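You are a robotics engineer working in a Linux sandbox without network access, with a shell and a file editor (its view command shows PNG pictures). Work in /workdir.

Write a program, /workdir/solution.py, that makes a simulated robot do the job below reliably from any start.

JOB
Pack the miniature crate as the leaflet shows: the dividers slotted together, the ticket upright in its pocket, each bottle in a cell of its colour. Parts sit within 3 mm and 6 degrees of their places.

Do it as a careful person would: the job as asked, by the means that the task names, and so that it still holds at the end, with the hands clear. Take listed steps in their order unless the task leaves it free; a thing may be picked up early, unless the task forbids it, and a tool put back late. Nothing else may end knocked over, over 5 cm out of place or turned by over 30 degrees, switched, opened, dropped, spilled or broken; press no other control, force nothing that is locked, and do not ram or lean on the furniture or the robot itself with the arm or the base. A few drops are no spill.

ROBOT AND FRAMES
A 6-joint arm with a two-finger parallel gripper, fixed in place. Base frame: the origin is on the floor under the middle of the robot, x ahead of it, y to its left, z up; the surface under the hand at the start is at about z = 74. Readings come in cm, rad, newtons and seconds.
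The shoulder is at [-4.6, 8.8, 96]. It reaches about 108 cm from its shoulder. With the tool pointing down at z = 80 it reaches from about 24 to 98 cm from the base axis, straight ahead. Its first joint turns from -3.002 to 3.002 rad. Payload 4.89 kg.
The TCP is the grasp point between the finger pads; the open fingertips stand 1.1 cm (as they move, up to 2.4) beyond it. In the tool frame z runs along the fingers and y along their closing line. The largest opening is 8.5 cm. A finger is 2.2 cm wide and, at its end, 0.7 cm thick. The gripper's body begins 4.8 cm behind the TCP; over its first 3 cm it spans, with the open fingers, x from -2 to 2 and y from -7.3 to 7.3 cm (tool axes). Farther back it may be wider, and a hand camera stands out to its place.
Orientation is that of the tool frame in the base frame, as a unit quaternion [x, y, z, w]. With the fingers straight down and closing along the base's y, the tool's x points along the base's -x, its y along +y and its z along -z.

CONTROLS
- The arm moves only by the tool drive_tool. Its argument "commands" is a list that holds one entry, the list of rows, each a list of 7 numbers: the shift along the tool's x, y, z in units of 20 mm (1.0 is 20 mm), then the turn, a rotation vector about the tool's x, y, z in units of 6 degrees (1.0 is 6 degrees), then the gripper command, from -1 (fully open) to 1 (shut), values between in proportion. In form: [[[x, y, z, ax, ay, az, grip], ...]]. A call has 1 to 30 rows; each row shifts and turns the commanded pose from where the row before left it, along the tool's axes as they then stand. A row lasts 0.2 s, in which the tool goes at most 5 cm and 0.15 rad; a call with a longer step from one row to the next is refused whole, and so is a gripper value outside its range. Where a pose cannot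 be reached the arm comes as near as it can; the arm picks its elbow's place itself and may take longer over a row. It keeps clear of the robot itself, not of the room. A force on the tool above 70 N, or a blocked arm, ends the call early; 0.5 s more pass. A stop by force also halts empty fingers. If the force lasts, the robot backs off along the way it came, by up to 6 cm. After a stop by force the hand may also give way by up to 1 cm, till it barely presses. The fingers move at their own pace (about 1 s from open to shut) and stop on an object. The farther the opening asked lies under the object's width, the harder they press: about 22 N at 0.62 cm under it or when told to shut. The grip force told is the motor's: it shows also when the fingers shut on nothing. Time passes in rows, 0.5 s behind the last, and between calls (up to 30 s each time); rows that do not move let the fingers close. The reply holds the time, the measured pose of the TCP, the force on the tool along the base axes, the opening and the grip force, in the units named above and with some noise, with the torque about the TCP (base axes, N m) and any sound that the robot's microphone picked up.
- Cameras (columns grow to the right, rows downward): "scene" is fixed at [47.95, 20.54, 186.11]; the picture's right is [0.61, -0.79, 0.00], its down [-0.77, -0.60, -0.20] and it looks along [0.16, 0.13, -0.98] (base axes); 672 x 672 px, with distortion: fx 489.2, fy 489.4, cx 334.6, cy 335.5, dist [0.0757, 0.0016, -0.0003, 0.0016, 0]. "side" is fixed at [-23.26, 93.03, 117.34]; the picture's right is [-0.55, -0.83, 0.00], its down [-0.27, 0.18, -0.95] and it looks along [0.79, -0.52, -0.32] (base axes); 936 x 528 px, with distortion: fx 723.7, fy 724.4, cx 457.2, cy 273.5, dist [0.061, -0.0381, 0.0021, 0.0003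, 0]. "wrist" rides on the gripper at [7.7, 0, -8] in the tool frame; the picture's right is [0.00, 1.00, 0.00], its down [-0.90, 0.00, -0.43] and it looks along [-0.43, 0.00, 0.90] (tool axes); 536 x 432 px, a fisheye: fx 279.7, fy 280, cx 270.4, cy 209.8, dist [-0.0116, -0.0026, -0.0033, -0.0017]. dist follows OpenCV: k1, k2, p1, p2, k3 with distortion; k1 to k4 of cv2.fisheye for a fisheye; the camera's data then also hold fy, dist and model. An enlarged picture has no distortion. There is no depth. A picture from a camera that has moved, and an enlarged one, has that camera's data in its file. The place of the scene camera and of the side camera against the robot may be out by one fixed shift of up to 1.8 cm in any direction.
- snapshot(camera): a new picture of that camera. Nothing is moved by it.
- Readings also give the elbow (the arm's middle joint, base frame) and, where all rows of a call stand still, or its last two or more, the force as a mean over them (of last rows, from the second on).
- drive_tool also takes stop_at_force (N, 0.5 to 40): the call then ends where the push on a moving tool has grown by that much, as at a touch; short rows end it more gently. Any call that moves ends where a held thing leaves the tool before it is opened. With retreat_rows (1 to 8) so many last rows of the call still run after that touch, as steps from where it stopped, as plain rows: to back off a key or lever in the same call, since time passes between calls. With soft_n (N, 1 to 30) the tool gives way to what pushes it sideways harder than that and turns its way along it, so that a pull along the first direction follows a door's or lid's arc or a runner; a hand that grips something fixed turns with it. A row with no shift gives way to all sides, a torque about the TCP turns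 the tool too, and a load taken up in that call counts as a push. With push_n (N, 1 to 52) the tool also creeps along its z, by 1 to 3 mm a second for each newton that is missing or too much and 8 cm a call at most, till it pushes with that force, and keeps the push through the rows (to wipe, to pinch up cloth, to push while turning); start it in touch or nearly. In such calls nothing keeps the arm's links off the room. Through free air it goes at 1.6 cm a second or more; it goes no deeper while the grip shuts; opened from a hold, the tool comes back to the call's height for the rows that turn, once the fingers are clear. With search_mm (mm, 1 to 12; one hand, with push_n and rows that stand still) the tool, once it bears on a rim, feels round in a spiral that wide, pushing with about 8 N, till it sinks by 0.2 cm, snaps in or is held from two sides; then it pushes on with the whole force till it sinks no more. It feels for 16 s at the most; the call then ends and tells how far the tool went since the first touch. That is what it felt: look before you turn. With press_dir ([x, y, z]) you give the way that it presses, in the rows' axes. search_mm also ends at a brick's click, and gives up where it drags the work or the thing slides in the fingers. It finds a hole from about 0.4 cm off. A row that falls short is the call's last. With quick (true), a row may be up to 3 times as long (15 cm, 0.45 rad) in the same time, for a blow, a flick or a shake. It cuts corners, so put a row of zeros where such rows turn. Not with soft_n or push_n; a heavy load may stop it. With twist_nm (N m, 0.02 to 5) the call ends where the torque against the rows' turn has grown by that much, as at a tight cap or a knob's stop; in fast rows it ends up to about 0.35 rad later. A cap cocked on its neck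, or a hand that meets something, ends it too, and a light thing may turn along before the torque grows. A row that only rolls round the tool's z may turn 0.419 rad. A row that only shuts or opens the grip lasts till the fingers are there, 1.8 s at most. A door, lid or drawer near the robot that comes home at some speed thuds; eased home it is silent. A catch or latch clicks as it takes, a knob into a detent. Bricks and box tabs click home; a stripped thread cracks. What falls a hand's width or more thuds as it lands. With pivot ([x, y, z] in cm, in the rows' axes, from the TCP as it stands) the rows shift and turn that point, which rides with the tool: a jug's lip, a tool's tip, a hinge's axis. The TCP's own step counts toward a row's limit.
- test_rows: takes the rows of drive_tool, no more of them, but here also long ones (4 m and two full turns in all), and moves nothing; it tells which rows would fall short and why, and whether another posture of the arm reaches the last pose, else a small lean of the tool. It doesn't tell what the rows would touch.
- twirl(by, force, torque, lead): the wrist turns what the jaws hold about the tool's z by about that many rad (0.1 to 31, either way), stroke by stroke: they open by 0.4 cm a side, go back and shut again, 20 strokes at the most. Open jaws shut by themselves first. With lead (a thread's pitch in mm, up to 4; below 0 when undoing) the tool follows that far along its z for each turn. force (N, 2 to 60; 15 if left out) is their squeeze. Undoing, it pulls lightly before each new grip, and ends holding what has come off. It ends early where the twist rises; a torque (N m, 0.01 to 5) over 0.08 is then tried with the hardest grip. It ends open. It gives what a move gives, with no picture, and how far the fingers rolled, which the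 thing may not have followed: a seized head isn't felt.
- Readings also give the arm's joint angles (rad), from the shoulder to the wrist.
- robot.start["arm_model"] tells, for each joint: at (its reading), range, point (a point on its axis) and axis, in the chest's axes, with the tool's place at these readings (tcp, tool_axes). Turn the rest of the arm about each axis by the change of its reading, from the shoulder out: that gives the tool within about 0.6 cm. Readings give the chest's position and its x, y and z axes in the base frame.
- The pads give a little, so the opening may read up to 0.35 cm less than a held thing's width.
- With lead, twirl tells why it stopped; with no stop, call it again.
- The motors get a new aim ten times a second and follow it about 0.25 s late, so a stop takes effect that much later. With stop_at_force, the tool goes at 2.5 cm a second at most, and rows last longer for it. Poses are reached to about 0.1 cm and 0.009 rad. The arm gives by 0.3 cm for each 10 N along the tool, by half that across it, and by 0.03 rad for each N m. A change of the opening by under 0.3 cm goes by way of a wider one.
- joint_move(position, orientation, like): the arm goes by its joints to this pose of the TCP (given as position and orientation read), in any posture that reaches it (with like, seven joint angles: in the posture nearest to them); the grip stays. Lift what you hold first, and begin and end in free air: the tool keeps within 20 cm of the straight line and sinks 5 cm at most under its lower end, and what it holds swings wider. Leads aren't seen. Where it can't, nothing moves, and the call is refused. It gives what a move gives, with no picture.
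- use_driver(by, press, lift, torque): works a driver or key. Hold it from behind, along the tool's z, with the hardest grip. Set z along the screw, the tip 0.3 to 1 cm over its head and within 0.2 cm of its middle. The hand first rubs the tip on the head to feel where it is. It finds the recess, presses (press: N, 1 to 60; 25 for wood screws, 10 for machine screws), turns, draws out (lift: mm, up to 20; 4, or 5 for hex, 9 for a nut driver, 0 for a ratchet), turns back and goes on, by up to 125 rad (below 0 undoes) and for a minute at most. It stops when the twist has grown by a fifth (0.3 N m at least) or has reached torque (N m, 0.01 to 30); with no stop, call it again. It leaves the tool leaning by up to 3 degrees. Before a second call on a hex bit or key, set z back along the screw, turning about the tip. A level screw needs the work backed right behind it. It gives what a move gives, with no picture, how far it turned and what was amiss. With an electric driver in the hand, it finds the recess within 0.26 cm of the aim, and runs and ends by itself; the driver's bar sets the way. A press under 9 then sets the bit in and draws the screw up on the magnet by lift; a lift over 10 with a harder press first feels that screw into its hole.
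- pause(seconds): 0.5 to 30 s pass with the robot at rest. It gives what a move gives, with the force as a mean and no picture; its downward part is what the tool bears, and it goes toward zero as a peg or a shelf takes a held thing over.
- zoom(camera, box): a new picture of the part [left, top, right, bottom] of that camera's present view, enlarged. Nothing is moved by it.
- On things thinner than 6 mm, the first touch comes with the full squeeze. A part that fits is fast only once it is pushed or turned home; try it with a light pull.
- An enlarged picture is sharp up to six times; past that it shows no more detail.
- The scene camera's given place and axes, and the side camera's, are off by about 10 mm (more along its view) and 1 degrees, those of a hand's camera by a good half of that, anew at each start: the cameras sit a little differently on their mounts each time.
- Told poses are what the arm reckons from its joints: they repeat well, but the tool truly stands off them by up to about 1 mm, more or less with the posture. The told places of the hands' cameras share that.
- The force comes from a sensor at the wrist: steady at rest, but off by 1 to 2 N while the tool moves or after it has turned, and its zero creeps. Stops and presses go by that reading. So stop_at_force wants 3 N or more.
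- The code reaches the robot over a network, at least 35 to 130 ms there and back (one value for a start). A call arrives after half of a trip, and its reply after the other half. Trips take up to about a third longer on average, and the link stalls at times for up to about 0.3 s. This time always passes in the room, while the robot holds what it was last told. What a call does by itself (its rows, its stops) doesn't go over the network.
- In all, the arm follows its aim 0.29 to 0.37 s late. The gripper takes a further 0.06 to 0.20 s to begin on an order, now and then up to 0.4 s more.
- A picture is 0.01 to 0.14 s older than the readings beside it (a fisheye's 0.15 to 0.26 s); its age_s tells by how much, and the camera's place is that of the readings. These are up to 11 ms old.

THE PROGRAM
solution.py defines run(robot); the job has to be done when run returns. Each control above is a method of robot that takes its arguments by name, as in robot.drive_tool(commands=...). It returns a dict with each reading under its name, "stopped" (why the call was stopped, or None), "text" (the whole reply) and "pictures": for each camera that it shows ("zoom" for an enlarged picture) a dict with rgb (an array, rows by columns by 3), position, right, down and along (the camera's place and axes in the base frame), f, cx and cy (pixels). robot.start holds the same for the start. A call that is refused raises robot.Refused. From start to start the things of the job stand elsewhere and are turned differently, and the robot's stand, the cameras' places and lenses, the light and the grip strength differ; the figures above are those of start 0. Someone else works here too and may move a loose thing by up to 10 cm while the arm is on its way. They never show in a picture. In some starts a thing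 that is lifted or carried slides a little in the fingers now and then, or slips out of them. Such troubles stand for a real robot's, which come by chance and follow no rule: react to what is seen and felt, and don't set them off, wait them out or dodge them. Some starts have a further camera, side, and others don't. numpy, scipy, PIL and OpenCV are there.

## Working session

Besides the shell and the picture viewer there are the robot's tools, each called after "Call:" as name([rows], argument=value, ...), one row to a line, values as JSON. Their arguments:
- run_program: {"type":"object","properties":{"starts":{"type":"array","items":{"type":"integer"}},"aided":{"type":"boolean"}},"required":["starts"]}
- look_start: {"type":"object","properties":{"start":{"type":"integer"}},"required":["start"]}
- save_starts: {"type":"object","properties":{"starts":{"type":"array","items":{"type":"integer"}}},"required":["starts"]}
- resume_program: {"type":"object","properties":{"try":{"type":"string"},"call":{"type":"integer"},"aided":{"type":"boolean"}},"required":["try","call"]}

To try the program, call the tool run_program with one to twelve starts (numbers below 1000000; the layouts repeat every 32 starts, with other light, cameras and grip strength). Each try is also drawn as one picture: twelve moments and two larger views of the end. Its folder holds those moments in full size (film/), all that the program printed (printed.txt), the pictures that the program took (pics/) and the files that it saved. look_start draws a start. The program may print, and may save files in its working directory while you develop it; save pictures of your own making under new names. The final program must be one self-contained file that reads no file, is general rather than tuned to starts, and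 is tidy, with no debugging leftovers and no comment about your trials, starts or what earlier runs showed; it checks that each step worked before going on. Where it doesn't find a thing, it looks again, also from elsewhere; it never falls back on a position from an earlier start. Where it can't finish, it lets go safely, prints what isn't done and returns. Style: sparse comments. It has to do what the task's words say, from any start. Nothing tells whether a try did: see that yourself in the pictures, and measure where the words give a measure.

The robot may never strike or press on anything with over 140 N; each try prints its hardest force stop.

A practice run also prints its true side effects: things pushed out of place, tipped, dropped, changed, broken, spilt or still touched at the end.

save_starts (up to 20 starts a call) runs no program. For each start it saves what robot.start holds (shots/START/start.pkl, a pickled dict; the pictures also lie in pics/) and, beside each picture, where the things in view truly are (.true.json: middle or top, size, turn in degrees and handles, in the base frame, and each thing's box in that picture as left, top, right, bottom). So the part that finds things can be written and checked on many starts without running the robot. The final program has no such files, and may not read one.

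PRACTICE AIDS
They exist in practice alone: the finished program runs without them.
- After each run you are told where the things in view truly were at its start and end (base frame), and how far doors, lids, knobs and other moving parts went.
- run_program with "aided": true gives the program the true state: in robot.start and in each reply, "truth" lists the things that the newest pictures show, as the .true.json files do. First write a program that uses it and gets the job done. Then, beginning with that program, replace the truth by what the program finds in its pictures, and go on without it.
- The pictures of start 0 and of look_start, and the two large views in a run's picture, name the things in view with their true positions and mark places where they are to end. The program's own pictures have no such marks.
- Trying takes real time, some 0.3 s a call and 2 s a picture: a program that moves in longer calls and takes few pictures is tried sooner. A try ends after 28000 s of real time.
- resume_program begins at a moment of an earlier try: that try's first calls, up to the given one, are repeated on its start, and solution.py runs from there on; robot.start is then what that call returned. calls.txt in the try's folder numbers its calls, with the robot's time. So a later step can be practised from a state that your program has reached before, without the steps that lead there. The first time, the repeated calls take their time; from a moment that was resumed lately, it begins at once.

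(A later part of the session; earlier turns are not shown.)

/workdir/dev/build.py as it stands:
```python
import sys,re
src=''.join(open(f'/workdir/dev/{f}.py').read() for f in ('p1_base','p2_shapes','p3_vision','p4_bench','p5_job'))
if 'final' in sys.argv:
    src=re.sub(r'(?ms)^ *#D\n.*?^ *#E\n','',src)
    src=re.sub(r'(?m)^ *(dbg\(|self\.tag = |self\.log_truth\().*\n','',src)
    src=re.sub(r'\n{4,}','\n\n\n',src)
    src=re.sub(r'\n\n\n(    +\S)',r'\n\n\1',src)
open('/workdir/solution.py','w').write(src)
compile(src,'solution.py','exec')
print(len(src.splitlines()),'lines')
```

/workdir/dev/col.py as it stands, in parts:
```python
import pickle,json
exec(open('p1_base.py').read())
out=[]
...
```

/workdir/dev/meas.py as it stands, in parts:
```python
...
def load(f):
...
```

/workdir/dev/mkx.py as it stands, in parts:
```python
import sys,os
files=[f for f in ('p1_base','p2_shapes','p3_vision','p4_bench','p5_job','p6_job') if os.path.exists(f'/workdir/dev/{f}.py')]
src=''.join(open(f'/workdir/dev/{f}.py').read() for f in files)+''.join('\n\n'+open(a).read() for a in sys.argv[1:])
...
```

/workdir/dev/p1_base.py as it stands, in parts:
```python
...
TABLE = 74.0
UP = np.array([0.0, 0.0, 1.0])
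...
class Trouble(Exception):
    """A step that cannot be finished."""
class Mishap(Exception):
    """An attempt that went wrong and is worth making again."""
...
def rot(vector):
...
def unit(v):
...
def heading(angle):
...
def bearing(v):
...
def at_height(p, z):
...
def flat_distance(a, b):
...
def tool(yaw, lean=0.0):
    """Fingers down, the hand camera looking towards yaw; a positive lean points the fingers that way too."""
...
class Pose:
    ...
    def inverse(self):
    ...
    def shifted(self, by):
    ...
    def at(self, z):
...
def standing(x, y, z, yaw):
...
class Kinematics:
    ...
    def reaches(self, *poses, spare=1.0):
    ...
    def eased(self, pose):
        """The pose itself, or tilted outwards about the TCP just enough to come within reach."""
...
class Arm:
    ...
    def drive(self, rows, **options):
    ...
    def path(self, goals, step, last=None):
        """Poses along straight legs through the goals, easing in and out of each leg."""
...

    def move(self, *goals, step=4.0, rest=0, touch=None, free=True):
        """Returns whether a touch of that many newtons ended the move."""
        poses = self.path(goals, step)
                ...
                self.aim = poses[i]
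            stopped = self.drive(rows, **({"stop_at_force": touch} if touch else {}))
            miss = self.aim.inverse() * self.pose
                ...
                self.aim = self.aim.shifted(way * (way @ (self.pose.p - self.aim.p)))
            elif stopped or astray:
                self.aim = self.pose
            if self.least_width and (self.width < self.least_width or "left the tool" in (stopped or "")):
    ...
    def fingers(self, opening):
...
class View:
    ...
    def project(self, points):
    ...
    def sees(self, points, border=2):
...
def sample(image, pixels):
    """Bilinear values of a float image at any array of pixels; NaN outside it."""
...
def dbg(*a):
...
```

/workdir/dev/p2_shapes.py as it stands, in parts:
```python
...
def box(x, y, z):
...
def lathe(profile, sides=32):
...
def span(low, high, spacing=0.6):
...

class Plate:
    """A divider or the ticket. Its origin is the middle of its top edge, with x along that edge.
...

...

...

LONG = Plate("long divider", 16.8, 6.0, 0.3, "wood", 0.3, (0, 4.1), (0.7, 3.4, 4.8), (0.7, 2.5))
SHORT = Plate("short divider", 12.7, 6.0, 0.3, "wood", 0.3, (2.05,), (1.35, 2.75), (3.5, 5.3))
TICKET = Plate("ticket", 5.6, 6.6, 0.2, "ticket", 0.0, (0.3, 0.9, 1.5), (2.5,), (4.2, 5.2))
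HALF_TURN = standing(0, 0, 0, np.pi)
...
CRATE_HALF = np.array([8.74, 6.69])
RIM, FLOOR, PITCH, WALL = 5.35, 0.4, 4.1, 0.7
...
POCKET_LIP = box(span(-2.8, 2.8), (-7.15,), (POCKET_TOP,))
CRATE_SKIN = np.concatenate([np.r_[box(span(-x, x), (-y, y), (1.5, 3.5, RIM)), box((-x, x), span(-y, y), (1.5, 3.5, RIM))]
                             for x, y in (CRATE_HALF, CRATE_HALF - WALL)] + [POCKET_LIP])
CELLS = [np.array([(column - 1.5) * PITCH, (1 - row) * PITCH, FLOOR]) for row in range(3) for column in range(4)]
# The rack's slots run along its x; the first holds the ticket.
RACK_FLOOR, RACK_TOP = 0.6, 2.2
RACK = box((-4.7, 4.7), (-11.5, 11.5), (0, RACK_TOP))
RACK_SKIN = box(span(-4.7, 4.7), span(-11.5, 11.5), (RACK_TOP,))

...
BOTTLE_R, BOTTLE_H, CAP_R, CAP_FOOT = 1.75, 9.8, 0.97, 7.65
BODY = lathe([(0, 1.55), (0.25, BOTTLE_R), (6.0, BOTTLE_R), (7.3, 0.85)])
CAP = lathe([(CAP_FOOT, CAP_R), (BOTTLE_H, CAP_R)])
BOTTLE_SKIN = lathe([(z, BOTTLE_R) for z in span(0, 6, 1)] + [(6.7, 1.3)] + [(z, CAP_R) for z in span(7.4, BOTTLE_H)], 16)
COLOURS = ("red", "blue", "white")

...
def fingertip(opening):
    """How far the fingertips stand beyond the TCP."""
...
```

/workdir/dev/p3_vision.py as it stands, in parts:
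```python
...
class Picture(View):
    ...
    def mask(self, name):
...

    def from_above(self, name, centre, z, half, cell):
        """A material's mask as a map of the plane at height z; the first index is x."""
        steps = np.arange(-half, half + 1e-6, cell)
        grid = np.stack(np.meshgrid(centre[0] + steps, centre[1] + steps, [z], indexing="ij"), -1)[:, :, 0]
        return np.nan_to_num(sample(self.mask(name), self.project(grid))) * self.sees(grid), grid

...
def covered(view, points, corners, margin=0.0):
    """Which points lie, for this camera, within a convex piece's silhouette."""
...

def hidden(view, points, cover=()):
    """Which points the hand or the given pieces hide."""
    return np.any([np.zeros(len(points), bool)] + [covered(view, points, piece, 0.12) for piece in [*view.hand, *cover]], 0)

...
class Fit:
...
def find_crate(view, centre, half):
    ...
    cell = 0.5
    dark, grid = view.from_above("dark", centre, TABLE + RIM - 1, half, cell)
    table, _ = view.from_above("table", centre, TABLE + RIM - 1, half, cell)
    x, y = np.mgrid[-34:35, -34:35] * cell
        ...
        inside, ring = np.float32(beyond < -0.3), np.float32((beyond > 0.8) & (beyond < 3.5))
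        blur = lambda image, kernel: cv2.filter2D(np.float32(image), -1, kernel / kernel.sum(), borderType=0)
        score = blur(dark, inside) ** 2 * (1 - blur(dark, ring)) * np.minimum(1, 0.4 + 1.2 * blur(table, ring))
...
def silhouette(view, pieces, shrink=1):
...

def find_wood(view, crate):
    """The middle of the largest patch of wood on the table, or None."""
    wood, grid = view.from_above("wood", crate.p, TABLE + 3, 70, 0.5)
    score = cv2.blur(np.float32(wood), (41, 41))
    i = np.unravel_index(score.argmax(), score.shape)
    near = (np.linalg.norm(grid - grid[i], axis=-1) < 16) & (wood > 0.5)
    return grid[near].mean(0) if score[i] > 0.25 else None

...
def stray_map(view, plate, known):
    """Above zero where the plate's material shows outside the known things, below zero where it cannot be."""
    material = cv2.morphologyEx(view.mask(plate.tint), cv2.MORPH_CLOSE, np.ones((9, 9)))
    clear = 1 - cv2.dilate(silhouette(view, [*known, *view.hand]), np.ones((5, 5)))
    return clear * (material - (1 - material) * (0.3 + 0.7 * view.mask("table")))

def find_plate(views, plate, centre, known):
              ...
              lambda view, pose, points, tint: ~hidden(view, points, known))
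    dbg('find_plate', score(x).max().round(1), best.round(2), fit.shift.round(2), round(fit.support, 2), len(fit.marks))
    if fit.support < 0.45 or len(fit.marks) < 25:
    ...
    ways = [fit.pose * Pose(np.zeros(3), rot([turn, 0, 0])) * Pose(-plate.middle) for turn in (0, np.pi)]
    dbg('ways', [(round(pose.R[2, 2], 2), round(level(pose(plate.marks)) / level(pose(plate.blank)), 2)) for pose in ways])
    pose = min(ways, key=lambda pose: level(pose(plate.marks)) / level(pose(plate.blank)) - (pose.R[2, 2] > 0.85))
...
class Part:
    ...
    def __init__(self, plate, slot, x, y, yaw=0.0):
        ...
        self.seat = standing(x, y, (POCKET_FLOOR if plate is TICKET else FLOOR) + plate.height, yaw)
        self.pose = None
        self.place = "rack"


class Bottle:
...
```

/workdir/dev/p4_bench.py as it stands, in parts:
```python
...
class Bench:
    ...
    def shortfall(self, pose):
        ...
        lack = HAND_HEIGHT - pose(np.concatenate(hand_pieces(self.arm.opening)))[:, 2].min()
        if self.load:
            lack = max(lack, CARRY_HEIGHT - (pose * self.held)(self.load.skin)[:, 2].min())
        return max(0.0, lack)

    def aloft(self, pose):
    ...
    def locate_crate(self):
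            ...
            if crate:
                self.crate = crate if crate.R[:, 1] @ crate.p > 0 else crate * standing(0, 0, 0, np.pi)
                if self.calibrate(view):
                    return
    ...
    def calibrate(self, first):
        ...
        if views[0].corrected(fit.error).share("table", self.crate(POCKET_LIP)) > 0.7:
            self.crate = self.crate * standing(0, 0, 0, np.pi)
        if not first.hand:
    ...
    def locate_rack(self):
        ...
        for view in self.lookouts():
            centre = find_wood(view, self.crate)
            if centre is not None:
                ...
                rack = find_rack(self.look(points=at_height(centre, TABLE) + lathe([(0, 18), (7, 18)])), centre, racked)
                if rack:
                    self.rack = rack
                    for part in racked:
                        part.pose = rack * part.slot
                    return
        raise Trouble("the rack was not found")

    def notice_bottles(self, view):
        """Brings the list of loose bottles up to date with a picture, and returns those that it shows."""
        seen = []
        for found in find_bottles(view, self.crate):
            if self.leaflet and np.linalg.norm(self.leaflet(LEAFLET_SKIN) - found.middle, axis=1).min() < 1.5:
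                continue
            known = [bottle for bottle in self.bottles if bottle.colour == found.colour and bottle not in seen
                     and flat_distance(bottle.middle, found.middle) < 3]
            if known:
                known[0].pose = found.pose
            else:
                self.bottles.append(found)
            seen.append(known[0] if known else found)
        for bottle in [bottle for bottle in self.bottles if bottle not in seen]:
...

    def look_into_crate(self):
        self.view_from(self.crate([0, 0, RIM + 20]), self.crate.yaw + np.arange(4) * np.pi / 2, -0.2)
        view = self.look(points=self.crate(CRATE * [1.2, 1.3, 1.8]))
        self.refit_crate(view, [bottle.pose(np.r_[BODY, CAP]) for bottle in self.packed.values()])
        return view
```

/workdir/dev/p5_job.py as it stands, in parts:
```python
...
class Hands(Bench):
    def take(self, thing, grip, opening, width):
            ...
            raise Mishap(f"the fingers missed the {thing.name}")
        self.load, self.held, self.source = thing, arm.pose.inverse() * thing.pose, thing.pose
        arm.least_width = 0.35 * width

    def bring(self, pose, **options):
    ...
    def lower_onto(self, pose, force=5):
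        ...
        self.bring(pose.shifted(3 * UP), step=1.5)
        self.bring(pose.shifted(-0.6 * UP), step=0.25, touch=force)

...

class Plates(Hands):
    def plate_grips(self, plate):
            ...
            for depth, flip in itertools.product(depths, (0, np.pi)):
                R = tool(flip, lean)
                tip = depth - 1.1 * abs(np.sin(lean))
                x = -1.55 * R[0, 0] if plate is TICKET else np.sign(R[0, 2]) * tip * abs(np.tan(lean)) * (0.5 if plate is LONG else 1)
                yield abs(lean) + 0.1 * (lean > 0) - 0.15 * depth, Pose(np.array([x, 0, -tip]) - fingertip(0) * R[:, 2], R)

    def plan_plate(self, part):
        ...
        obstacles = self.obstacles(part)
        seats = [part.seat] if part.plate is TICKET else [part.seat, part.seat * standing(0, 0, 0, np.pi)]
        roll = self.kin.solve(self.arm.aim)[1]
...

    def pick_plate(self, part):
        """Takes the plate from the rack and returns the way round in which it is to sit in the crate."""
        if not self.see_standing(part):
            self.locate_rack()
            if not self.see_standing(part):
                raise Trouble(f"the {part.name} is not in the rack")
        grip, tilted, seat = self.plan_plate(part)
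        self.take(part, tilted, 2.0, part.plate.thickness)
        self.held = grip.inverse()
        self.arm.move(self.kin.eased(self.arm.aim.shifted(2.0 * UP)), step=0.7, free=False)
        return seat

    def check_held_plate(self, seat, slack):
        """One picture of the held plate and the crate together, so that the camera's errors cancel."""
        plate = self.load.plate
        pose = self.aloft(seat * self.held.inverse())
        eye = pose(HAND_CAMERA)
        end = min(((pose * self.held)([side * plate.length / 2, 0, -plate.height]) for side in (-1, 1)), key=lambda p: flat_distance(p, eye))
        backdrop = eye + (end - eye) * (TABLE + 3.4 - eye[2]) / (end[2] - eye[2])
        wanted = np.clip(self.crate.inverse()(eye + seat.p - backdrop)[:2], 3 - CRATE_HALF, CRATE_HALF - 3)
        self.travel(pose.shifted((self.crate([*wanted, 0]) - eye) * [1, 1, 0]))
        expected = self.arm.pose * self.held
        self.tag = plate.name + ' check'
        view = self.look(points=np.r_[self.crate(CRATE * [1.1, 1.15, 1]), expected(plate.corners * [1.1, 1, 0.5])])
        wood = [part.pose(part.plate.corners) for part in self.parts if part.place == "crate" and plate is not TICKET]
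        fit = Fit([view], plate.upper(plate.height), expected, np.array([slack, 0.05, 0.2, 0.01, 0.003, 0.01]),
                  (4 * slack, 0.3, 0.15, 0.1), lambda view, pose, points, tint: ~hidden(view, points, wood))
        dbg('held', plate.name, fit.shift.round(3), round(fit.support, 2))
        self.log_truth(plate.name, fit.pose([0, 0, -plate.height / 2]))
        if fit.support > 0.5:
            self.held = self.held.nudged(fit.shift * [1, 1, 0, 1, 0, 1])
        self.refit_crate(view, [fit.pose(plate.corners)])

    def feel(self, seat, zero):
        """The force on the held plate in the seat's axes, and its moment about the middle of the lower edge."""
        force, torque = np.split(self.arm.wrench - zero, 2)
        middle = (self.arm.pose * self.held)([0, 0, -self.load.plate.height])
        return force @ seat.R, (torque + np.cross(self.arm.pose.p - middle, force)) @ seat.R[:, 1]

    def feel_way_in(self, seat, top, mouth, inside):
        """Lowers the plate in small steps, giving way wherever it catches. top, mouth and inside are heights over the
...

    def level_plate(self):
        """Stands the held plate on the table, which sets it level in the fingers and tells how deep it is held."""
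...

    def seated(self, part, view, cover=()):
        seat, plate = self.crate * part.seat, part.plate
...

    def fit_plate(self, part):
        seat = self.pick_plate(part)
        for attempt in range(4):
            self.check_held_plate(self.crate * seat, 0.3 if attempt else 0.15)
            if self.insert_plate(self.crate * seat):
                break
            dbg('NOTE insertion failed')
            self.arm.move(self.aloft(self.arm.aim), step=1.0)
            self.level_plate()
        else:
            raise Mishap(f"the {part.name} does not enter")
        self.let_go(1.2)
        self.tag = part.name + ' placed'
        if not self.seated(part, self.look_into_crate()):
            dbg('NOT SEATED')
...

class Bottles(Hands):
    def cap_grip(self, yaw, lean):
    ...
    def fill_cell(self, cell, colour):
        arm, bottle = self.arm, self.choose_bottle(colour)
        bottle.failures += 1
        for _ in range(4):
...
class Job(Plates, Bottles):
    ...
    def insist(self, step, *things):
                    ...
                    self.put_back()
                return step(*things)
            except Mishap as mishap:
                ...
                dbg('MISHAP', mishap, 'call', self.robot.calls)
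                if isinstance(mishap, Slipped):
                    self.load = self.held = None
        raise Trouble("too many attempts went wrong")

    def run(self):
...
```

```bash
cd /workdir/dev && cp -r /workdir/dev /workdir/v/dev_backup3 && python3 - <<'EOF'
def sub(f, pairs):
    s=open(f).read()
    for a,b in pairs:
        assert s.count(a)==1,(f,a,s.count(a))
        s=s.replace(a,b)
    open(f,'w').write(s)

sub('p1_base.py',[
('def move(self, *goals, step=4.0, rest=0, touch=None, free=True):\n        """Returns whether a touch of that many newtons ended the move."""',
 'def move(self, *goals, step=4.0, rest=0, touch=None, push=None, free=True):\n        """Returns whether a touch of that many newtons ended the move; push is a force to keep up on the way."""'),
('stopped = self.drive(rows, **({"stop_at_force": touch} if touch else {}))',
 'stopped = self.drive(rows, **({"stop_at_force": touch} if touch else {"push_n": push} if push else {}))'),
('elif stopped or astray:\n                self.aim = self.pose','elif stopped or astray or push:\n                self.aim = self.pose'),
])
sub('p2_shapes.py',[
('''CRATE_SKIN = np.concatenate([np.r_[box(span(-x, x), (-y, y), (1.5, 3.5, RIM)), box((-x, x), span(-y, y), (1.5, 3.5, RIM))]
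                             for x, y in (CRATE_HALF, CRATE_HALF - WALL)] + [POCKET_LIP])''',
'''BRACKETS = box((-10.8, -9.8, 9.8, 10.8), (-6.6, -5.4, -4.2, 4.2, 5.4, 6.6), (0.7,))
CRATE_SKIN = np.r_[fence(*CRATE_HALF, (1.5, 3, 3.8, 4.6, RIM)), fence(*CRATE_HALF - WALL, (3.5, RIM)), POCKET_LIP, BRACKETS]'''),
('class Plate:','''def fence(x, y, heights):
    return np.r_[box(span(-x, x), (-y, y), heights), box((-x, x), span(-y, y), heights)]


class Plate:'''),
('''RACK_FLOOR, RACK_TOP = 0.6, 2.2
RACK = box((-4.7, 4.7), (-11.5, 11.5), (0, RACK_TOP))
RACK_SKIN = box(span(-4.7, 4.7), span(-11.5, 11.5), (RACK_TOP,))''',
'''RACK_HALF, RACK_FLOOR, RACK_TOP = (5.0, 11.6), 0.6, 2.2
RACK = box(*[(-half, half) for half in RACK_HALF], (0, RACK_TOP))
RACK_SKIN = np.r_[box(*[span(-half, half) for half in RACK_HALF], (RACK_TOP,)), fence(*RACK_HALF, (0.8, 1.5))]'''),
('COLOURS = ("red"','BOTTLE_HULL = lathe([(0, 2.0), (6.5, 2.0), (BOTTLE_H + 0.2, 1.2)], 12)\nCOLOURS = ("red"'),
])
sub('p3_vision.py',[
('''    def from_above(self, name, centre, z, half, cell):
        """A material's mask as a map of the plane at height z; the first index is x."""''',
'''    def from_above(self, image, centre, z, half, cell):
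        """An image as a map of the plane at height z; the first index is x."""'''),
('np.nan_to_num(sample(self.mask(name), self.project(grid))) * self.sees(grid), grid','np.float32(np.nan_to_num(sample(image, self.project(grid))) * self.sees(grid)), grid'),
('view.from_above("dark", centre','view.from_above(view.mask("dark"), centre'),
('view.from_above("table", centre','view.from_above(view.mask("table"), centre'),
('cv2.filter2D(np.float32(image), -1','cv2.filter2D(image, -1'),
('''def find_wood(view, crate):
    """The middle of the largest patch of wood on the table, or None."""
    wood, grid = view.from_above("wood", crate.p, TABLE + 3, 70, 0.5)
    score = cv2.blur(np.float32(wood), (41, 41))
    i = np.unravel_index(score.argmax(), score.shape)
    near = (np.linalg.norm(grid - grid[i], axis=-1) < 16) & (wood > 0.5)
''','''def find_patch(view, mask, crate, width):
    """The middle of the mask's largest patch of about that width on the table, or None."""
    patches, grid = view.from_above(mask, crate.p, TABLE + 3, 70, 0.5)
    score = cv2.blur(patches, (2 * width + 1, 2 * width + 1))
    i = np.unravel_index(score.argmax(), score.shape)
    near = (np.linalg.norm(grid - grid[i], axis=-1) < 0.8 * width) & (patches > 0.5)
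'''),
('''    material = cv2.morphologyEx(view.mask(plate.tint), cv2.MORPH_CLOSE, np.ones((9, 9)))
    clear = 1 - cv2.dilate(silhouette(view, [*known, *view.hand]), np.ones((5, 5)))
''','''    material = np.maximum(view.mask("ticket"), view.mask("gold")) if plate is TICKET else view.mask("wood")
    material = cv2.morphologyEx(material, cv2.MORPH_CLOSE, np.ones((7, 7)))
    clear = 1 - cv2.dilate(silhouette(view, in_view(view, known) + view.hand), np.ones((5, 5)))
'''),
('''def hidden(view, points, cover=()):
    """Which points the hand or the given pieces hide."""
    return np.any([np.zeros(len(points), bool)] + [covered(view, points, piece, 0.12) for piece in [*view.hand, *cover]], 0)''',
'''def in_view(view, pieces):
    return [piece for piece in pieces if view.sees(piece, -100).any()]


def hidden(view, points, cover=()):
    """Which points the hand or the given pieces hide."""
    pieces = view.hand + in_view(view, cover)
    return np.any([np.zeros(len(points), bool)] + [covered(view, points, piece, 0.12) for piece in pieces], 0)'''),
("best.round(2), fit.shift","best.round(2).tolist(), fit.shift"),
("(round(pose.R[2, 2], 2), round(level(pose(plate.marks)) / level(pose(plate.blank)), 2))","'%.2f %.2f' % (pose.R[2, 2], level(pose(plate.marks)) / level(pose(plate.blank)))"),
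('''        self.pose = None
        self.place = "rack"''','''        self.pose = None
        self.place = "rack"
        self.failures = 0'''),
])
sub('p4_bench.py',[
('centre = find_wood(view, self.crate)','centre = find_patch(view, view.mask("wood"), self.crate, 20)'),
('''                if rack:
                    self.rack = rack
                    for part in racked:
                        part.pose = rack * part.slot
                    return
        raise Trouble("the rack was not found")
''','''                if rack:
                    return self.set_rack(rack)
        raise Trouble("the rack was not found")

    def set_rack(self, rack):
        self.rack = rack
        for part in self.parts:
            if part.place == "rack":
                part.pose = rack * part.slot

    def refit_rack(self, views):
        """Corrects the rack's pose, and tells whether it is where it was thought to be."""
        plates = [part.pose(part.plate.corners) for part in self.parts if part.place == "rack"]
        fit = Fit(views, [(RACK, "wood")], self.rack, np.array([1, 1, 0, 0, 0, 0.1]), (0.9, 0.5, 0.2, 0.1),
                  lambda view, pose, points, tint: ~hidden(view, points, plates))
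        dbg('rack refit', fit.shift.round(2), round(fit.support, 2))
        if fit.support > 0.35:
            self.set_rack(fit.pose)
        return fit.support > 0.35
'''),
('crate * standing(0, 0, 0, np.pi)\n                if self.calibrate','crate * HALF_TURN\n                if self.calibrate'),
('self.crate = self.crate * standing(0, 0, 0, np.pi)','self.crate = self.crate * HALF_TURN'),
('[bottle.pose(np.r_[BODY, CAP]) for bottle in self.packed.values()]','[bottle.pose(BOTTLE_HULL) for bottle in self.packed.values()]'),
])
s=open('p5_job.py').read()
hands=s[:s.index('class Plates(Hands):')]
plates=s[s.index('class Plates(Hands):'):s.index('class Bottles(Hands):')]
rest=s[s.index('class Bottles(Hands):'):]

hands=hands.replace('''        self.load, self.held, self.source = thing, arm.pose.inverse() * thing.pose, thing.pose
        arm.least_width = 0.35 * width
''','''        self.hold(thing, arm.pose.inverse() * thing.pose, width)

    def hold(self, thing, held, width):
        self.load, self.held, self.source = thing, held, thing.pose
        self.arm.least_width = 0.35 * width
''').replace('self.bring(pose.shifted(-0.6 * UP), step=0.25, touch=force)','self.bring(pose.shifted(-1.2 * UP), step=0.25, touch=force)')

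fallen='''def edge_grip(x, depth, flip, lean):
    """A grip across a plate's thickness, in its frame, with the fingertips that deep below the top edge."""
    R = tool(flip, lean)
    return Pose(np.array([x, 0, 1.1 * abs(np.sin(lean)) - depth]) - fingertip(0) * R[:, 2], R)


def flat_pose(plate, middle, yaw):
    """A plate lying flat, its top edge towards yaw."""
    return Pose(middle, rot((yaw + np.pi / 2) * UP) @ rot([np.pi / 2, 0, 0])) * Pose(-plate.middle)


class Fallen(Hands):
    """Gets a plate that leans or lies back into the fingers. Where a finger fits under its top edge it is hooked
    there; a flat one is first laid over a ledge, and one that allows neither is pushed to where it does."""

    def locate_plate(self, part):
        plate = part.plate
        self.tag = 'fallen'

        def known():
            wood = [self.rack(RACK)] + [other.pose(other.plate.corners) for other in self.parts if other is not part]
            return [bottle.pose(BOTTLE_HULL) for bottle in self.bottles] + wood * (plate is not TICKET)

        sightings = (find_patch(view, stray_map(view, plate, known()), self.crate, 5) for view in self.lookouts())
        for centre in itertools.chain([part.pose(plate.middle)], sightings):
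            if centre is None:
                continue
            views = []
            for yaw in self.rack.yaw + 0.3 + np.arange(4) * np.pi / 2:
                self.view_from(at_height(centre, TABLE + 27) - 9 * heading(yaw), yaw)
                views.append(self.look(points=at_height(centre, TABLE) + lathe([(0, 14), (7, 14)])))
                self.notice_bottles(views[-1])
            if flat_distance(centre, self.rack.p) < 20 and not self.refit_rack(views):
                self.locate_rack()
                self.refit_rack(views)
            pose = find_plate(views, plate, centre, known())
            if pose:
                dbg('NOTE found', plate.name, self.rack.inverse()(pose(plate.middle)).round(1), 'slope', np.degrees(np.arcsin(pose.R[2, 2])).round(), 'roll', pose.R[2, 0].round(2))
                self.log_truth(plate.name, pose(plate.middle))
                part.pose = pose
                return
        raise Trouble(f"the {part.name} was not found")

    def passable(self, poses, opening, obstacles, margin=0.2):
        """Whether the hand can come down to the first of the poses and go through them all."""
        poses = [*poses[::-1], *(self.kin.eased(poses[0].shifted(rise * UP)) for rise in (2, 4, 7))]
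        return self.kin.reaches(*poses) and all(self.room(pose, opening, obstacles) > margin for pose in poses)

    def plan_hook(self, plate, pose, obstacles):
        """The opening, the grip and the hand's way: under the top edge, then up until the plate lies along the pads."""
        end = plate.length / 2 - 1.2
        options = itertools.product(np.radians([0, 15, 30, 38, 45, 53, 60]), (0, -end, end), (0, -0.3, 0.3), (2.1, 1.6), (0, np.pi))
        for rise, x, lean, depth, flip in sorted(options, key=lambda o: o[0] + 0.1 * abs(o[1]) + abs(o[2]) - 0.5 * o[3]):
            raised = lambda share: pose * Pose(plate.foot, rot([-share * rise, 0, 0])) * Pose(-plate.foot)
            if raised(1).R[2, 2] < 0.5 or raised(1).R[2, 1] < -0.1:
                continue
            opening = max(1.6, 0.5 + (0.8 + depth * np.sin(rise)) / np.cos(rise))
            grip, aside = edge_grip(x, depth, flip, lean), opening / 2 - 0.65
            way = [Pose(raised(share).p, raised(1).R) * grip.shifted([0, (1 - share) * aside, 0]) for share in (0, 0.33, 0.67, 1)]
            way = [way[0] * Pose([0, 0, -back]) for back in (depth + 1.5, 1.5)] + way
            if self.passable(way, opening, obstacles):
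                dbg('hook plan rise', np.degrees(rise).round(), 'x', x, 'lean', lean, 'depth', depth, 'opening', round(opening, 1))
                return opening, grip, way
        return None

    def hook(self, part):
        arm, plate = self.arm, part.plate
        plan = self.plan_hook(plate, part.pose, self.obstacles(part))
        if not plan:
            return False
        opening, grip, way = plan
        dbg('NOTE hook')
        self.travel(way[0], rest=0)
        arm.opening = opening
        arm.move(way[0], step=1.5, rest=2)
        if not arm.move(way[2], step=0.4, touch=4):
            arm.move(*way[3:], step=0.4, touch=8)
            if abs(arm.fingers(0) - plate.thickness) < 0.2 and arm.width > 0.4 * plate.thickness:
                self.hold(part, grip.inverse(), plate.thickness)
                return True
            arm.fingers(opening)
        arm.move(arm.aim * Pose([0, 0, -3.5]), step=1.0)
        raise Mishap(f"the fingers missed the fallen {part.name}")

    def pinches(self, plate, pose, obstacles):
        """The grips across a flat plate's height, at the very fingertips, that the hand has room for."""
        lift = fingertip(plate.height) - plate.thickness / 2
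        grips = [Pose(plate.middle + [x, lift, 0], rot([-np.pi / 2, 0, 0]) @ tool(flip))
                 for x, flip in itertools.product((0, -0.2 * plate.length, 0.2 * plate.length), (0, np.pi))]
        return {i: grip for i, grip in enumerate(grips)
                if self.passable([(pose * grip).shifted(0.3 * UP)], plate.height + 0.9, obstacles, 0.1)}

    def ledges(self, plate, obstacles):
        """Poses in which the plate lies firmly on the rack, the crate or the plates in them, its top edge jutting out."""
        for (base, half), side in itertools.product([(self.rack, RACK_HALF), (self.rack, (SHORT.length / 2, RACK_HALF[1])),
                                                     (self.rack, (LONG.length / 2, RACK_HALF[1])), (self.crate, CRATE_HALF)], range(4)):
            edge = base * standing(0, 0, 0, side * np.pi / 2)
            for along in (0, 2, -2, 4, -4, 6, -6, 8, -8)[:9 if base is self.rack and side % 2 == 0 else 1]:
                middle = edge([half[side % 2] + 2.0 - plate.height / 2, along, 0])
                out, aside, z = Pose(middle, edge.R).inverse()(obstacles).T
                beyond = np.maximum(abs(out) - plate.height / 2, abs(aside) - plate.length / 2)
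                top = z[beyond < 0.4].max(initial=0)
                bearing_points = np.float32(np.c_[out, aside][(beyond < -0.15) & (z > top - 0.12)])
                foot = bearing_points[bearing_points[:, 0] < 0.9 - plate.height / 2, 1]
                if (len(foot) and foot.min() < -1 and foot.max() > 1
                        and cv2.pointPolygonTest(cv2.convexHull(bearing_points), (0, 0), True) > 0.45):
                    yield flat_pose(plate, middle + (top + plate.thickness / 2) * UP, edge.yaw)

    def lay_on_ledge(self, part):
        arm, plate, obstacles = self.arm, part.plate, self.obstacles(part)
        grips = self.pinches(plate, part.pose, obstacles) if part.pose.R[2, 1] > 0.99 else None
        if not grips:
            return False
        for ledge in self.ledges(plate, obstacles):
            shared = grips.keys() & self.pinches(plate, ledge, obstacles).keys()
            if shared and self.plan_hook(plate, ledge, obstacles):
                break
        else:
            raise Trouble(f"there is no ledge from which to take the fallen {part.name}")
        dbg('NOTE pinch; ledge', self.rack.inverse()(ledge(plate.middle)).round(1), self.crate.inverse()(ledge(plate.middle)).round(1))
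        grip, opening = grips[min(shared)], plate.height + 0.9
        grasp = part.pose * grip
        self.travel(grasp, rest=0)
        arm.opening = opening
        arm.move(grasp.shifted(1.5 * UP), step=1.5, rest=2)
        if arm.move(grasp.shifted(-0.6 * UP), step=0.15, touch=3):
            arm.move(arm.aim.shifted((fingertip(plate.height) - fingertip(opening) - 0.03) * UP), rest=1, free=False)
        if abs(arm.fingers(0) - plate.height) > 0.6:
            arm.fingers(opening)
            raise Mishap(f"the fingers missed the fallen {part.name}")
        self.hold(part, grip.inverse(), plate.height)
        arm.move(arm.aim.shifted(UP), step=0.4, free=False)
        self.lower_onto(ledge, 3)
        self.let_go(opening)
        return True

    def plan_shove(self, plate, pose, obstacles):
        """The way of the shut fingertips: against the end of a leaning plate, or on the face of a lower one."""
        steep, strokes = pose.R[2, 2] > 0.6, []
        if steep:
            for length, side in itertools.product((2, 3.3, 4.3, 5.4), (1, -1)):
                shift = side * length * pose.R[:, 0]
                spot = pose([-side * (plate.length / 2 + 1.9), 0, -0.64 * plate.height]) - 0.7 * UP
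                strokes.append((spot, shift * (1 + 0.55 / length), pose.shifted(shift)))
        else:
            lying_flat = flat_pose(plate, at_height(pose(plate.middle), pose(plate.corners)[:, 2].min() + 0.2), bearing(pose.R[:, 2]))
            spot = pose(plate.middle + [0, 0, -np.clip(8 * pose.R[2, 2], -1.5, 1.5)])
            for length, yaw in itertools.product((2.5, 4, 6, 9, 13), bearing(pose.R[:, 2]) + np.arange(16) * np.pi / 8):
                if heading(yaw) @ pose.R[:, 1] > -0.02:
                    strokes.append((spot, length * heading(yaw), lying_flat.shifted(length * heading(yaw))))
        higher = obstacles[obstacles[:, 2] > pose(plate.corners)[:, 2].min() + 0.4]
        gap = lambda there: cdist(there(plate.skin[::2]), higher).min()
        for spot, stroke, end in strokes:
            if min(gap(pose.shifted(share * stroke)) for share in (0.5, 1)) < min(0.5, gap(pose) - 0.3):
                continue
            if self.plan_hook(plate, end, obstacles) if steep else gap(end) > 0.8 and self.pinches(plate, end, obstacles):
                for yaw in pose.yaw + np.array([1, -1, 0, 2]) * np.pi / 2:
                    R = self.kin.eased(Pose(spot + 3 * UP, tool(yaw))).R
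                    way = [Pose(spot + share * stroke - fingertip(0) * R[:, 2], R) for share in (0, 0.5, 1)]
                    if self.passable([at.shifted(0.3 * UP) for at in way], 0, obstacles, 0.1):
                        return steep, way, end
        return None

    def shove(self, part):
        arm, plan = self.arm, self.plan_shove(part.plate, part.pose, self.obstacles(part))
        if not plan:
            raise Trouble(f"the fallen {part.name} cannot be taken")
        steep, way, end = plan
        dbg('NOTE shove steep', steep, (way[-1].p - way[0].p).round(1))
        self.travel(way[0], rest=0)
        arm.opening = 0
        arm.move(way[0].shifted(2.5 * UP), step=1.0, rest=3)
        arm.move(way[0].shifted(-0.6 * UP * (not steep)), step=0.25, touch=4)
        arm.move(arm.aim.shifted(way[-1].p - way[0].p), step=0.4, rest=2, **({"touch": 8} if steep else {"push": 4}))
        arm.move(self.kin.eased(arm.aim.shifted(4 * UP)), step=1.0)
        part.pose = end


'''
def rep(s,a,b):
    assert s.count(a)==1,a
    return s.replace(a,b)
plates=rep(plates,'class Plates(Hands):','class Plates(Fallen):')
plates=rep(plates,'''                R = tool(flip, lean)
                tip = depth - 1.1 * abs(np.sin(lean))
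                x = -1.55 * R[0, 0] if plate is TICKET else np.sign(R[0, 2]) * tip * abs(np.tan(lean)) * (0.5 if plate is LONG else 1)
                yield abs(lean) + 0.1 * (lean > 0) - 0.15 * depth, Pose(np.array([x, 0, -tip]) - fingertip(0) * R[:, 2], R)
''','''                slant = (depth - 1.1 * abs(np.sin(lean))) * np.tan(lean) * (0.5 if plate is LONG else 1)
                x = np.cos(flip) * (1.55 if plate is TICKET else slant)
                yield abs(lean) + 0.1 * (lean > 0) - 0.15 * depth, edge_grip(x, depth, flip, lean)
''')
plates=rep(plates,'seats = [part.seat] if part.plate is TICKET else [part.seat, part.seat * standing(0, 0, 0, np.pi)]',
 'seats = [part.seat] if part.plate is TICKET and part.place == "rack" else [part.seat, part.seat * HALF_TURN]')
a=plates.index('    def pick_plate'); b=plates.index('    def check_held_plate')
plates=plates[:a]+'''    def pick_plate(self, part):
        """Takes the plate, wherever it is, and returns the way round in which it is to sit in the crate."""
        if part.place == "rack" and not self.see_standing(part):
            self.locate_rack()
            if not self.see_standing(part):
                part.place = "loose"
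        for _ in range(6 * (part.place == "loose")):
            self.locate_plate(part)
            if part.pose.R[2, 2] > 0.997:
                break
            if self.hook(part):
                return self.regrip(part)
            if not self.lay_on_ledge(part):
                self.shove(part)
        if part.pose.R[2, 2] <= 0.997:
            raise Mishap(f"the {part.name} stays out of reach")
        grip, tilted, seat = self.plan_plate(part)
        part.place = "loose"
        self.take(part, tilted, 2.0, part.plate.thickness)
        self.held = grip.inverse()
        self.arm.move(self.kin.eased(self.arm.aim.shifted(2.0 * UP)), step=0.7, free=False)
        return seat

    def regrip(self, part):
        """Stands the held plate on the table between the loosened fingers, which levels it, and grips it anew."""
        arm, plate = self.arm, part.plate
        arm.move(self.aloft(arm.aim), step=1.5)
        place = self.free_place([standing(0, 0, plate.height, yaw) for yaw in self.crate.yaw + np.arange(8) * np.pi / 4], 1.0)
        if not place:
            raise Trouble("there is no free place on the table")
        self.lower_onto(place, 3)
        dbg('NOTE regrip', round(self.gap(place), 2))
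        part.pose = place
        grip, _, seat = self.plan_plate(part)
        if (place * grip).R[:, 1] @ arm.pose.R[:, 1] < 0:
            part.pose = place * HALF_TURN
        self.load = self.held = None
        arm.fingers(plate.thickness + 0.45)
        arm.move(part.pose * grip, step=0.5, rest=2)
        if arm.fingers(0) < 0.4 * plate.thickness:
            raise Mishap(f"the fingers lost the {part.name}")
        self.hold(part, grip.inverse(), plate.thickness)
        return seat

'''+plates[b:]
a=plates.index('    def level_plate'); b=plates.index('    def seated')
plates=plates[:a]+plates[b:]
a=plates.index('    def fit_plate')
plates=plates[:a]+'''    def fit_plate(self, part):
        slack = 0.15 if part.place == "rack" else 0.3
        seat = self.regrip(part) if self.load else self.pick_plate(part)
        self.check_held_plate(self.crate * seat, slack)
        if not self.insert_plate(self.crate * seat):
            raise Mishap(f"the {part.name} does not enter")
        self.let_go(1.2)
        self.tag = part.name + ' placed'
        if not any(self.seated(part, self.look_into_crate(turn)) for turn in (0, 1, 2)):
            raise Mishap(f"the {part.name} is not seated")
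        part.pose, part.place = self.crate * part.seat, "crate"


'''
rest=rep(rest,'''                if self.load:
                    self.put_back()
                return step(*things)''','''                return step(*things)''')
rest=rep(rest,'''                if isinstance(mishap, Slipped):
                    self.load = self.held = None''','''                if isinstance(mishap, Slipped):
                    if isinstance(self.load, Part):
                        self.load.pose = (self.arm.pose * self.held).at(TABLE + 6)
                    self.load = self.held = None''')
rest=rep(rest,'''        arm, bottle = self.arm, self.choose_bottle(colour)
''','''        if self.load:
            self.put_back()
        arm, bottle = self.arm, self.choose_bottle(colour)
''')
open('p5_job.py','w').write(hands+fallen+plates)
open('p6_job.py','w').write(rest)
sub('p4_bench.py',[('''    def look_into_crate(self):
        self.view_from(self.crate([0, 0, RIM + 20]), self.crate.yaw + np.arange(4) * np.pi / 2, -0.2)''',
'''    def look_into_crate(self, turn=0):
        """A picture from above; with a turn, one from a little aside."""
        eye = self.crate(5 * heading(0.8 + 2 * turn) * bool(turn) + (RIM + 20) * UP)
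        self.view_from(eye, self.crate.yaw + np.arange(4) * np.pi / 2, -0.2)''')])
s=open('build.py').read().replace("'p5_job')","'p5_job','p6_job')"); open('build.py','w').write(s)
EOF
python3 build.py && python3 - <<'EOF'
import sys; sys.path.insert(0,'/workdir')
import numpy as np
import solution as S
for lean in (-0.3,0.3):
  for flip in (0,np.pi):
    R=S.tool(flip,lean); print(lean,flip,np.sign(R[0,2]),np.sign(np.cos(flip)*np.tan(lean)),(-1.55*R[0,0]).round(2),1.55*np.cos(flip))
p=S.flat_pose(S.SHORT,np.zeros(3),0.0); print(p.R.round(2),p.p)
EOF
```

```text
1747 lines
-0.3 0 -1.0 -1.0 1.48 1.55
-0.3 3.141592653589793 1.0 1.0 -1.48 -1.55
0.3 0 1.0 1.0 1.48 1.55
0.3 3.141592653589793 -1.0 -1.0 -1.48 -1.55
[[ 0. -0.  1.]
 [ 1.  0. -0.]
 [ 0.  1.  0.]] [ 3.0000000e+00 -1.8369702e-16  1.8369702e-16]
```

```bash
cd /workdir/dev && cat > offline.py <<'EOF'
from tools import *
for f in ('p4_bench','p5_job','p6_job'): exec(open(f'/workdir/dev/{f}.py').read())
QUIET=[True]
def dbg(*a):
    LAST.append(a)
    if not QUIET[0]: print(*a)
LAST=[]
class Fake:
    def __init__(s,start): s.start=start
RUNS={0:13,1:13,2:13,4:13,7:13,8:13,9:13,10:13,3:12,5:12,6:12}
def job_at(s,k):
    job=Job(Fake(pickle.load(open(f'/workdir/shots/{s}/start.pkl','rb'))))
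    m=[m for n,m in metas((RUNS[s],s)) if m['tag'].endswith('hover')][0]
    job.crate=job.front=Pose(*m['crate']); job.leaflet=Pose(*m['leaflet'])
    job.bottles=[Bottle(c,Pose(*p)) for c,p in m['bottles']]
    job.set_rack(Pose(*m['rack']))
    for part in job.parts[:k]: part.pose,part.place=job.crate*part.seat,'crate'
    job.parts[k].place='loose'
    return job
def fallen(job,part,case):
    y=part.slot.p[1]; pl=part.plate; h=pl.height
    def at(footy,footz,sign,slope):
        R=rot([0,0,0 if sign<0 else np.pi])@rot([np.pi/2-slope,0,0])
        return job.rack*Pose([0,footy,footz],R)*Pose([0,0,h])
    if case=='flat+':
        if y+h/2<11.3: return at(y,2.2+pl.thickness/2,1,0)
        return at(11.3,2.35,1,-np.arcsin(2.2/h))
    if case=='lean':
        if pl is TICKET: return at(-11.3,2.3,-1,-np.arcsin(2.2/h))
        return at(y,2.1,-1,np.radians(47))
    if case=='table':
        return at(15 if pl is LONG else -15,pl.thickness/2,1 if pl is LONG else -1,0)
EOF
cat > t11.py <<'EOF'
from offline import *
for s in sorted(RUNS) if len(sys.argv)<2 else map(int,sys.argv[1:]):
    for case in ('flat+','lean','table'):
        row=[]; t0=time.time()
        for k in range(6):
            job=job_at(s,k); part=job.parts[k]; pose=fallen(job,part,case); obs=job.obstacles(part); out=''
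            for _ in range(3):
                if job.plan_hook(part.plate,pose,obs): out+='H%d'%LAST[-1][1]; break
                grips=job.pinches(part.plate,pose,obs) if pose.R[2,1]>0.99 else None
                if grips:
                    good=[l for l in job.ledges(part.plate,obs) if grips.keys()&job.pinches(part.plate,l,obs).keys() and job.plan_hook(part.plate,l,obs)]
                    out+='P%d'%len(good)+('' if good else '!!'); break
                p=job.plan_shove(part.plate,pose,obs)
                if not p: out+='!!'; break
                out+='S%.0f'%np.linalg.norm(p[1][-1].p-p[1][0].p); pose=p[2]
            row.append(out)
        print(s,case.ljust(6),' '.join(r.ljust(8) for r in row),round(time.time()-t0))
EOF
timeout 570 python3 t11.py
```

```text
0 flat+  S4P17    P5       P6       P10      P13      P19      18
0 lean   S4H0     S3H0     S4H15    S4H15    H0       S2P19    11
0 table  S2P17    S2P5     P6       P10      P13      P19      20
1 flat+  !!       P5       P6       P10      P14      P21      15
1 lean   S4H0     S3H0     S4H0     S4H0     H0       S3P21    10
1 table  !!       !!       P6       P10      P14      P21      19
2 flat+  !!       S3P3     P4       P6       P8       P9       18
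2 lean   S4H0     S3H0     S4H0     S4H0     H0       S2P9     12
2 table  !!       !!       P4       P6       P8       P9       19
3 flat+  S2P17    P5       P6       P10      P14      P23      15
3 lean   S4H0     S3H0     S4H0     S4H0     H0       S3P23    9
3 table  P17      P5       P6       P10      P14      P23      14
4 flat+  !!       S6P3     S3P3     P5       P7       P14      10
4 lean   !!       S3H0     S4H0     S4H0     H0       S3P14    7
4 table  !!       !!       P3       P5       P7       P14      11
5 flat+  S4P17    H60      P6       P10      P14      P23      12
5 lean   S4H0     S3H0     S4H0     S4H0     H0       S2P23    8
5 table  P17      P5       P6       P10      P14      P23      12
6 flat+  !!       P5       P6       P10      P14      P22      15
6 lean   S4H0     S3H0     S4H0     S4H0     H0       S2P22    9
6 table  !!       !!       P6       P10      P14      P22      16
7 flat+  S2P18    H60      P9       P11      P16      P21      11
7 lean   S4H0     S3H0     S4H0     S4H0     H0       S2P21    9
7 table  S2P18    S2P8     P9       P11      P16      P21      14
8 flat+  !!       P5       P6       P10      P14      P23      16
8 lean   S4H0     S3H0     S4H15    S4H15    H0       S3P23    10
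8 table  !!       !!       P6       P10      P14      P23      17
9 flat+  S2P18    P5       P6       P10      P14      P23      13
9 lean   S4H0     S3H0     S4H0     S4H0     H0       S3P23    9
9 table  P18      P5       P6       P10      P14      P23      13
10 flat+  !!       P5       P6       P10      P14      P23      17
10 lean   S4H0     S3H0     S4H0     S4H0     H0       S2P23    9
10 table  !!       !!       P6       P10      P14      P23      18
```

```bash
cd /workdir/dev && cat > t12.py <<'EOF'
from offline import *
ims=[]
for s in (1,2,4,6,8,10):
    job=job_at(s,0); part=job.parts[0]; pose=fallen(job,part,'flat+'); obs=job.obstacles(part)
    im=np.full((480,480,3),255,np.uint8); c=job.rack([0,8,0])
    px=lambda p:(int(240+(p[0]-c[0])*7),int(240-(p[1]-c[1])*7))
    for p in obs[np.argsort(obs[:,2])]: v=int(min(255,(p[2]-74)*12)); cv2.circle(im,px(p),1,(v,0,255-v),-1)
    for p in pose(part.plate.skin): cv2.circle(im,px(p),1,(0,170,0),-1)
    f=job.kin.foot; cv2.circle(im,px(f),int(7*92),(0,0,0),1)
    reach=max(r for r in np.arange(60,110,0.5) if job.kin.reaches(Pose(at_height(f+r*unit(at_height(c-f,0)),77),tool(0.7))))
    cv2.circle(im,px(f),int(7*reach),(255,160,0),1)
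    ims.append(label(im,f'{s} reach {reach}'))
sheet(ims,'a',3,480)
EOF
python3 t12.py
```

```text
(no output)
```

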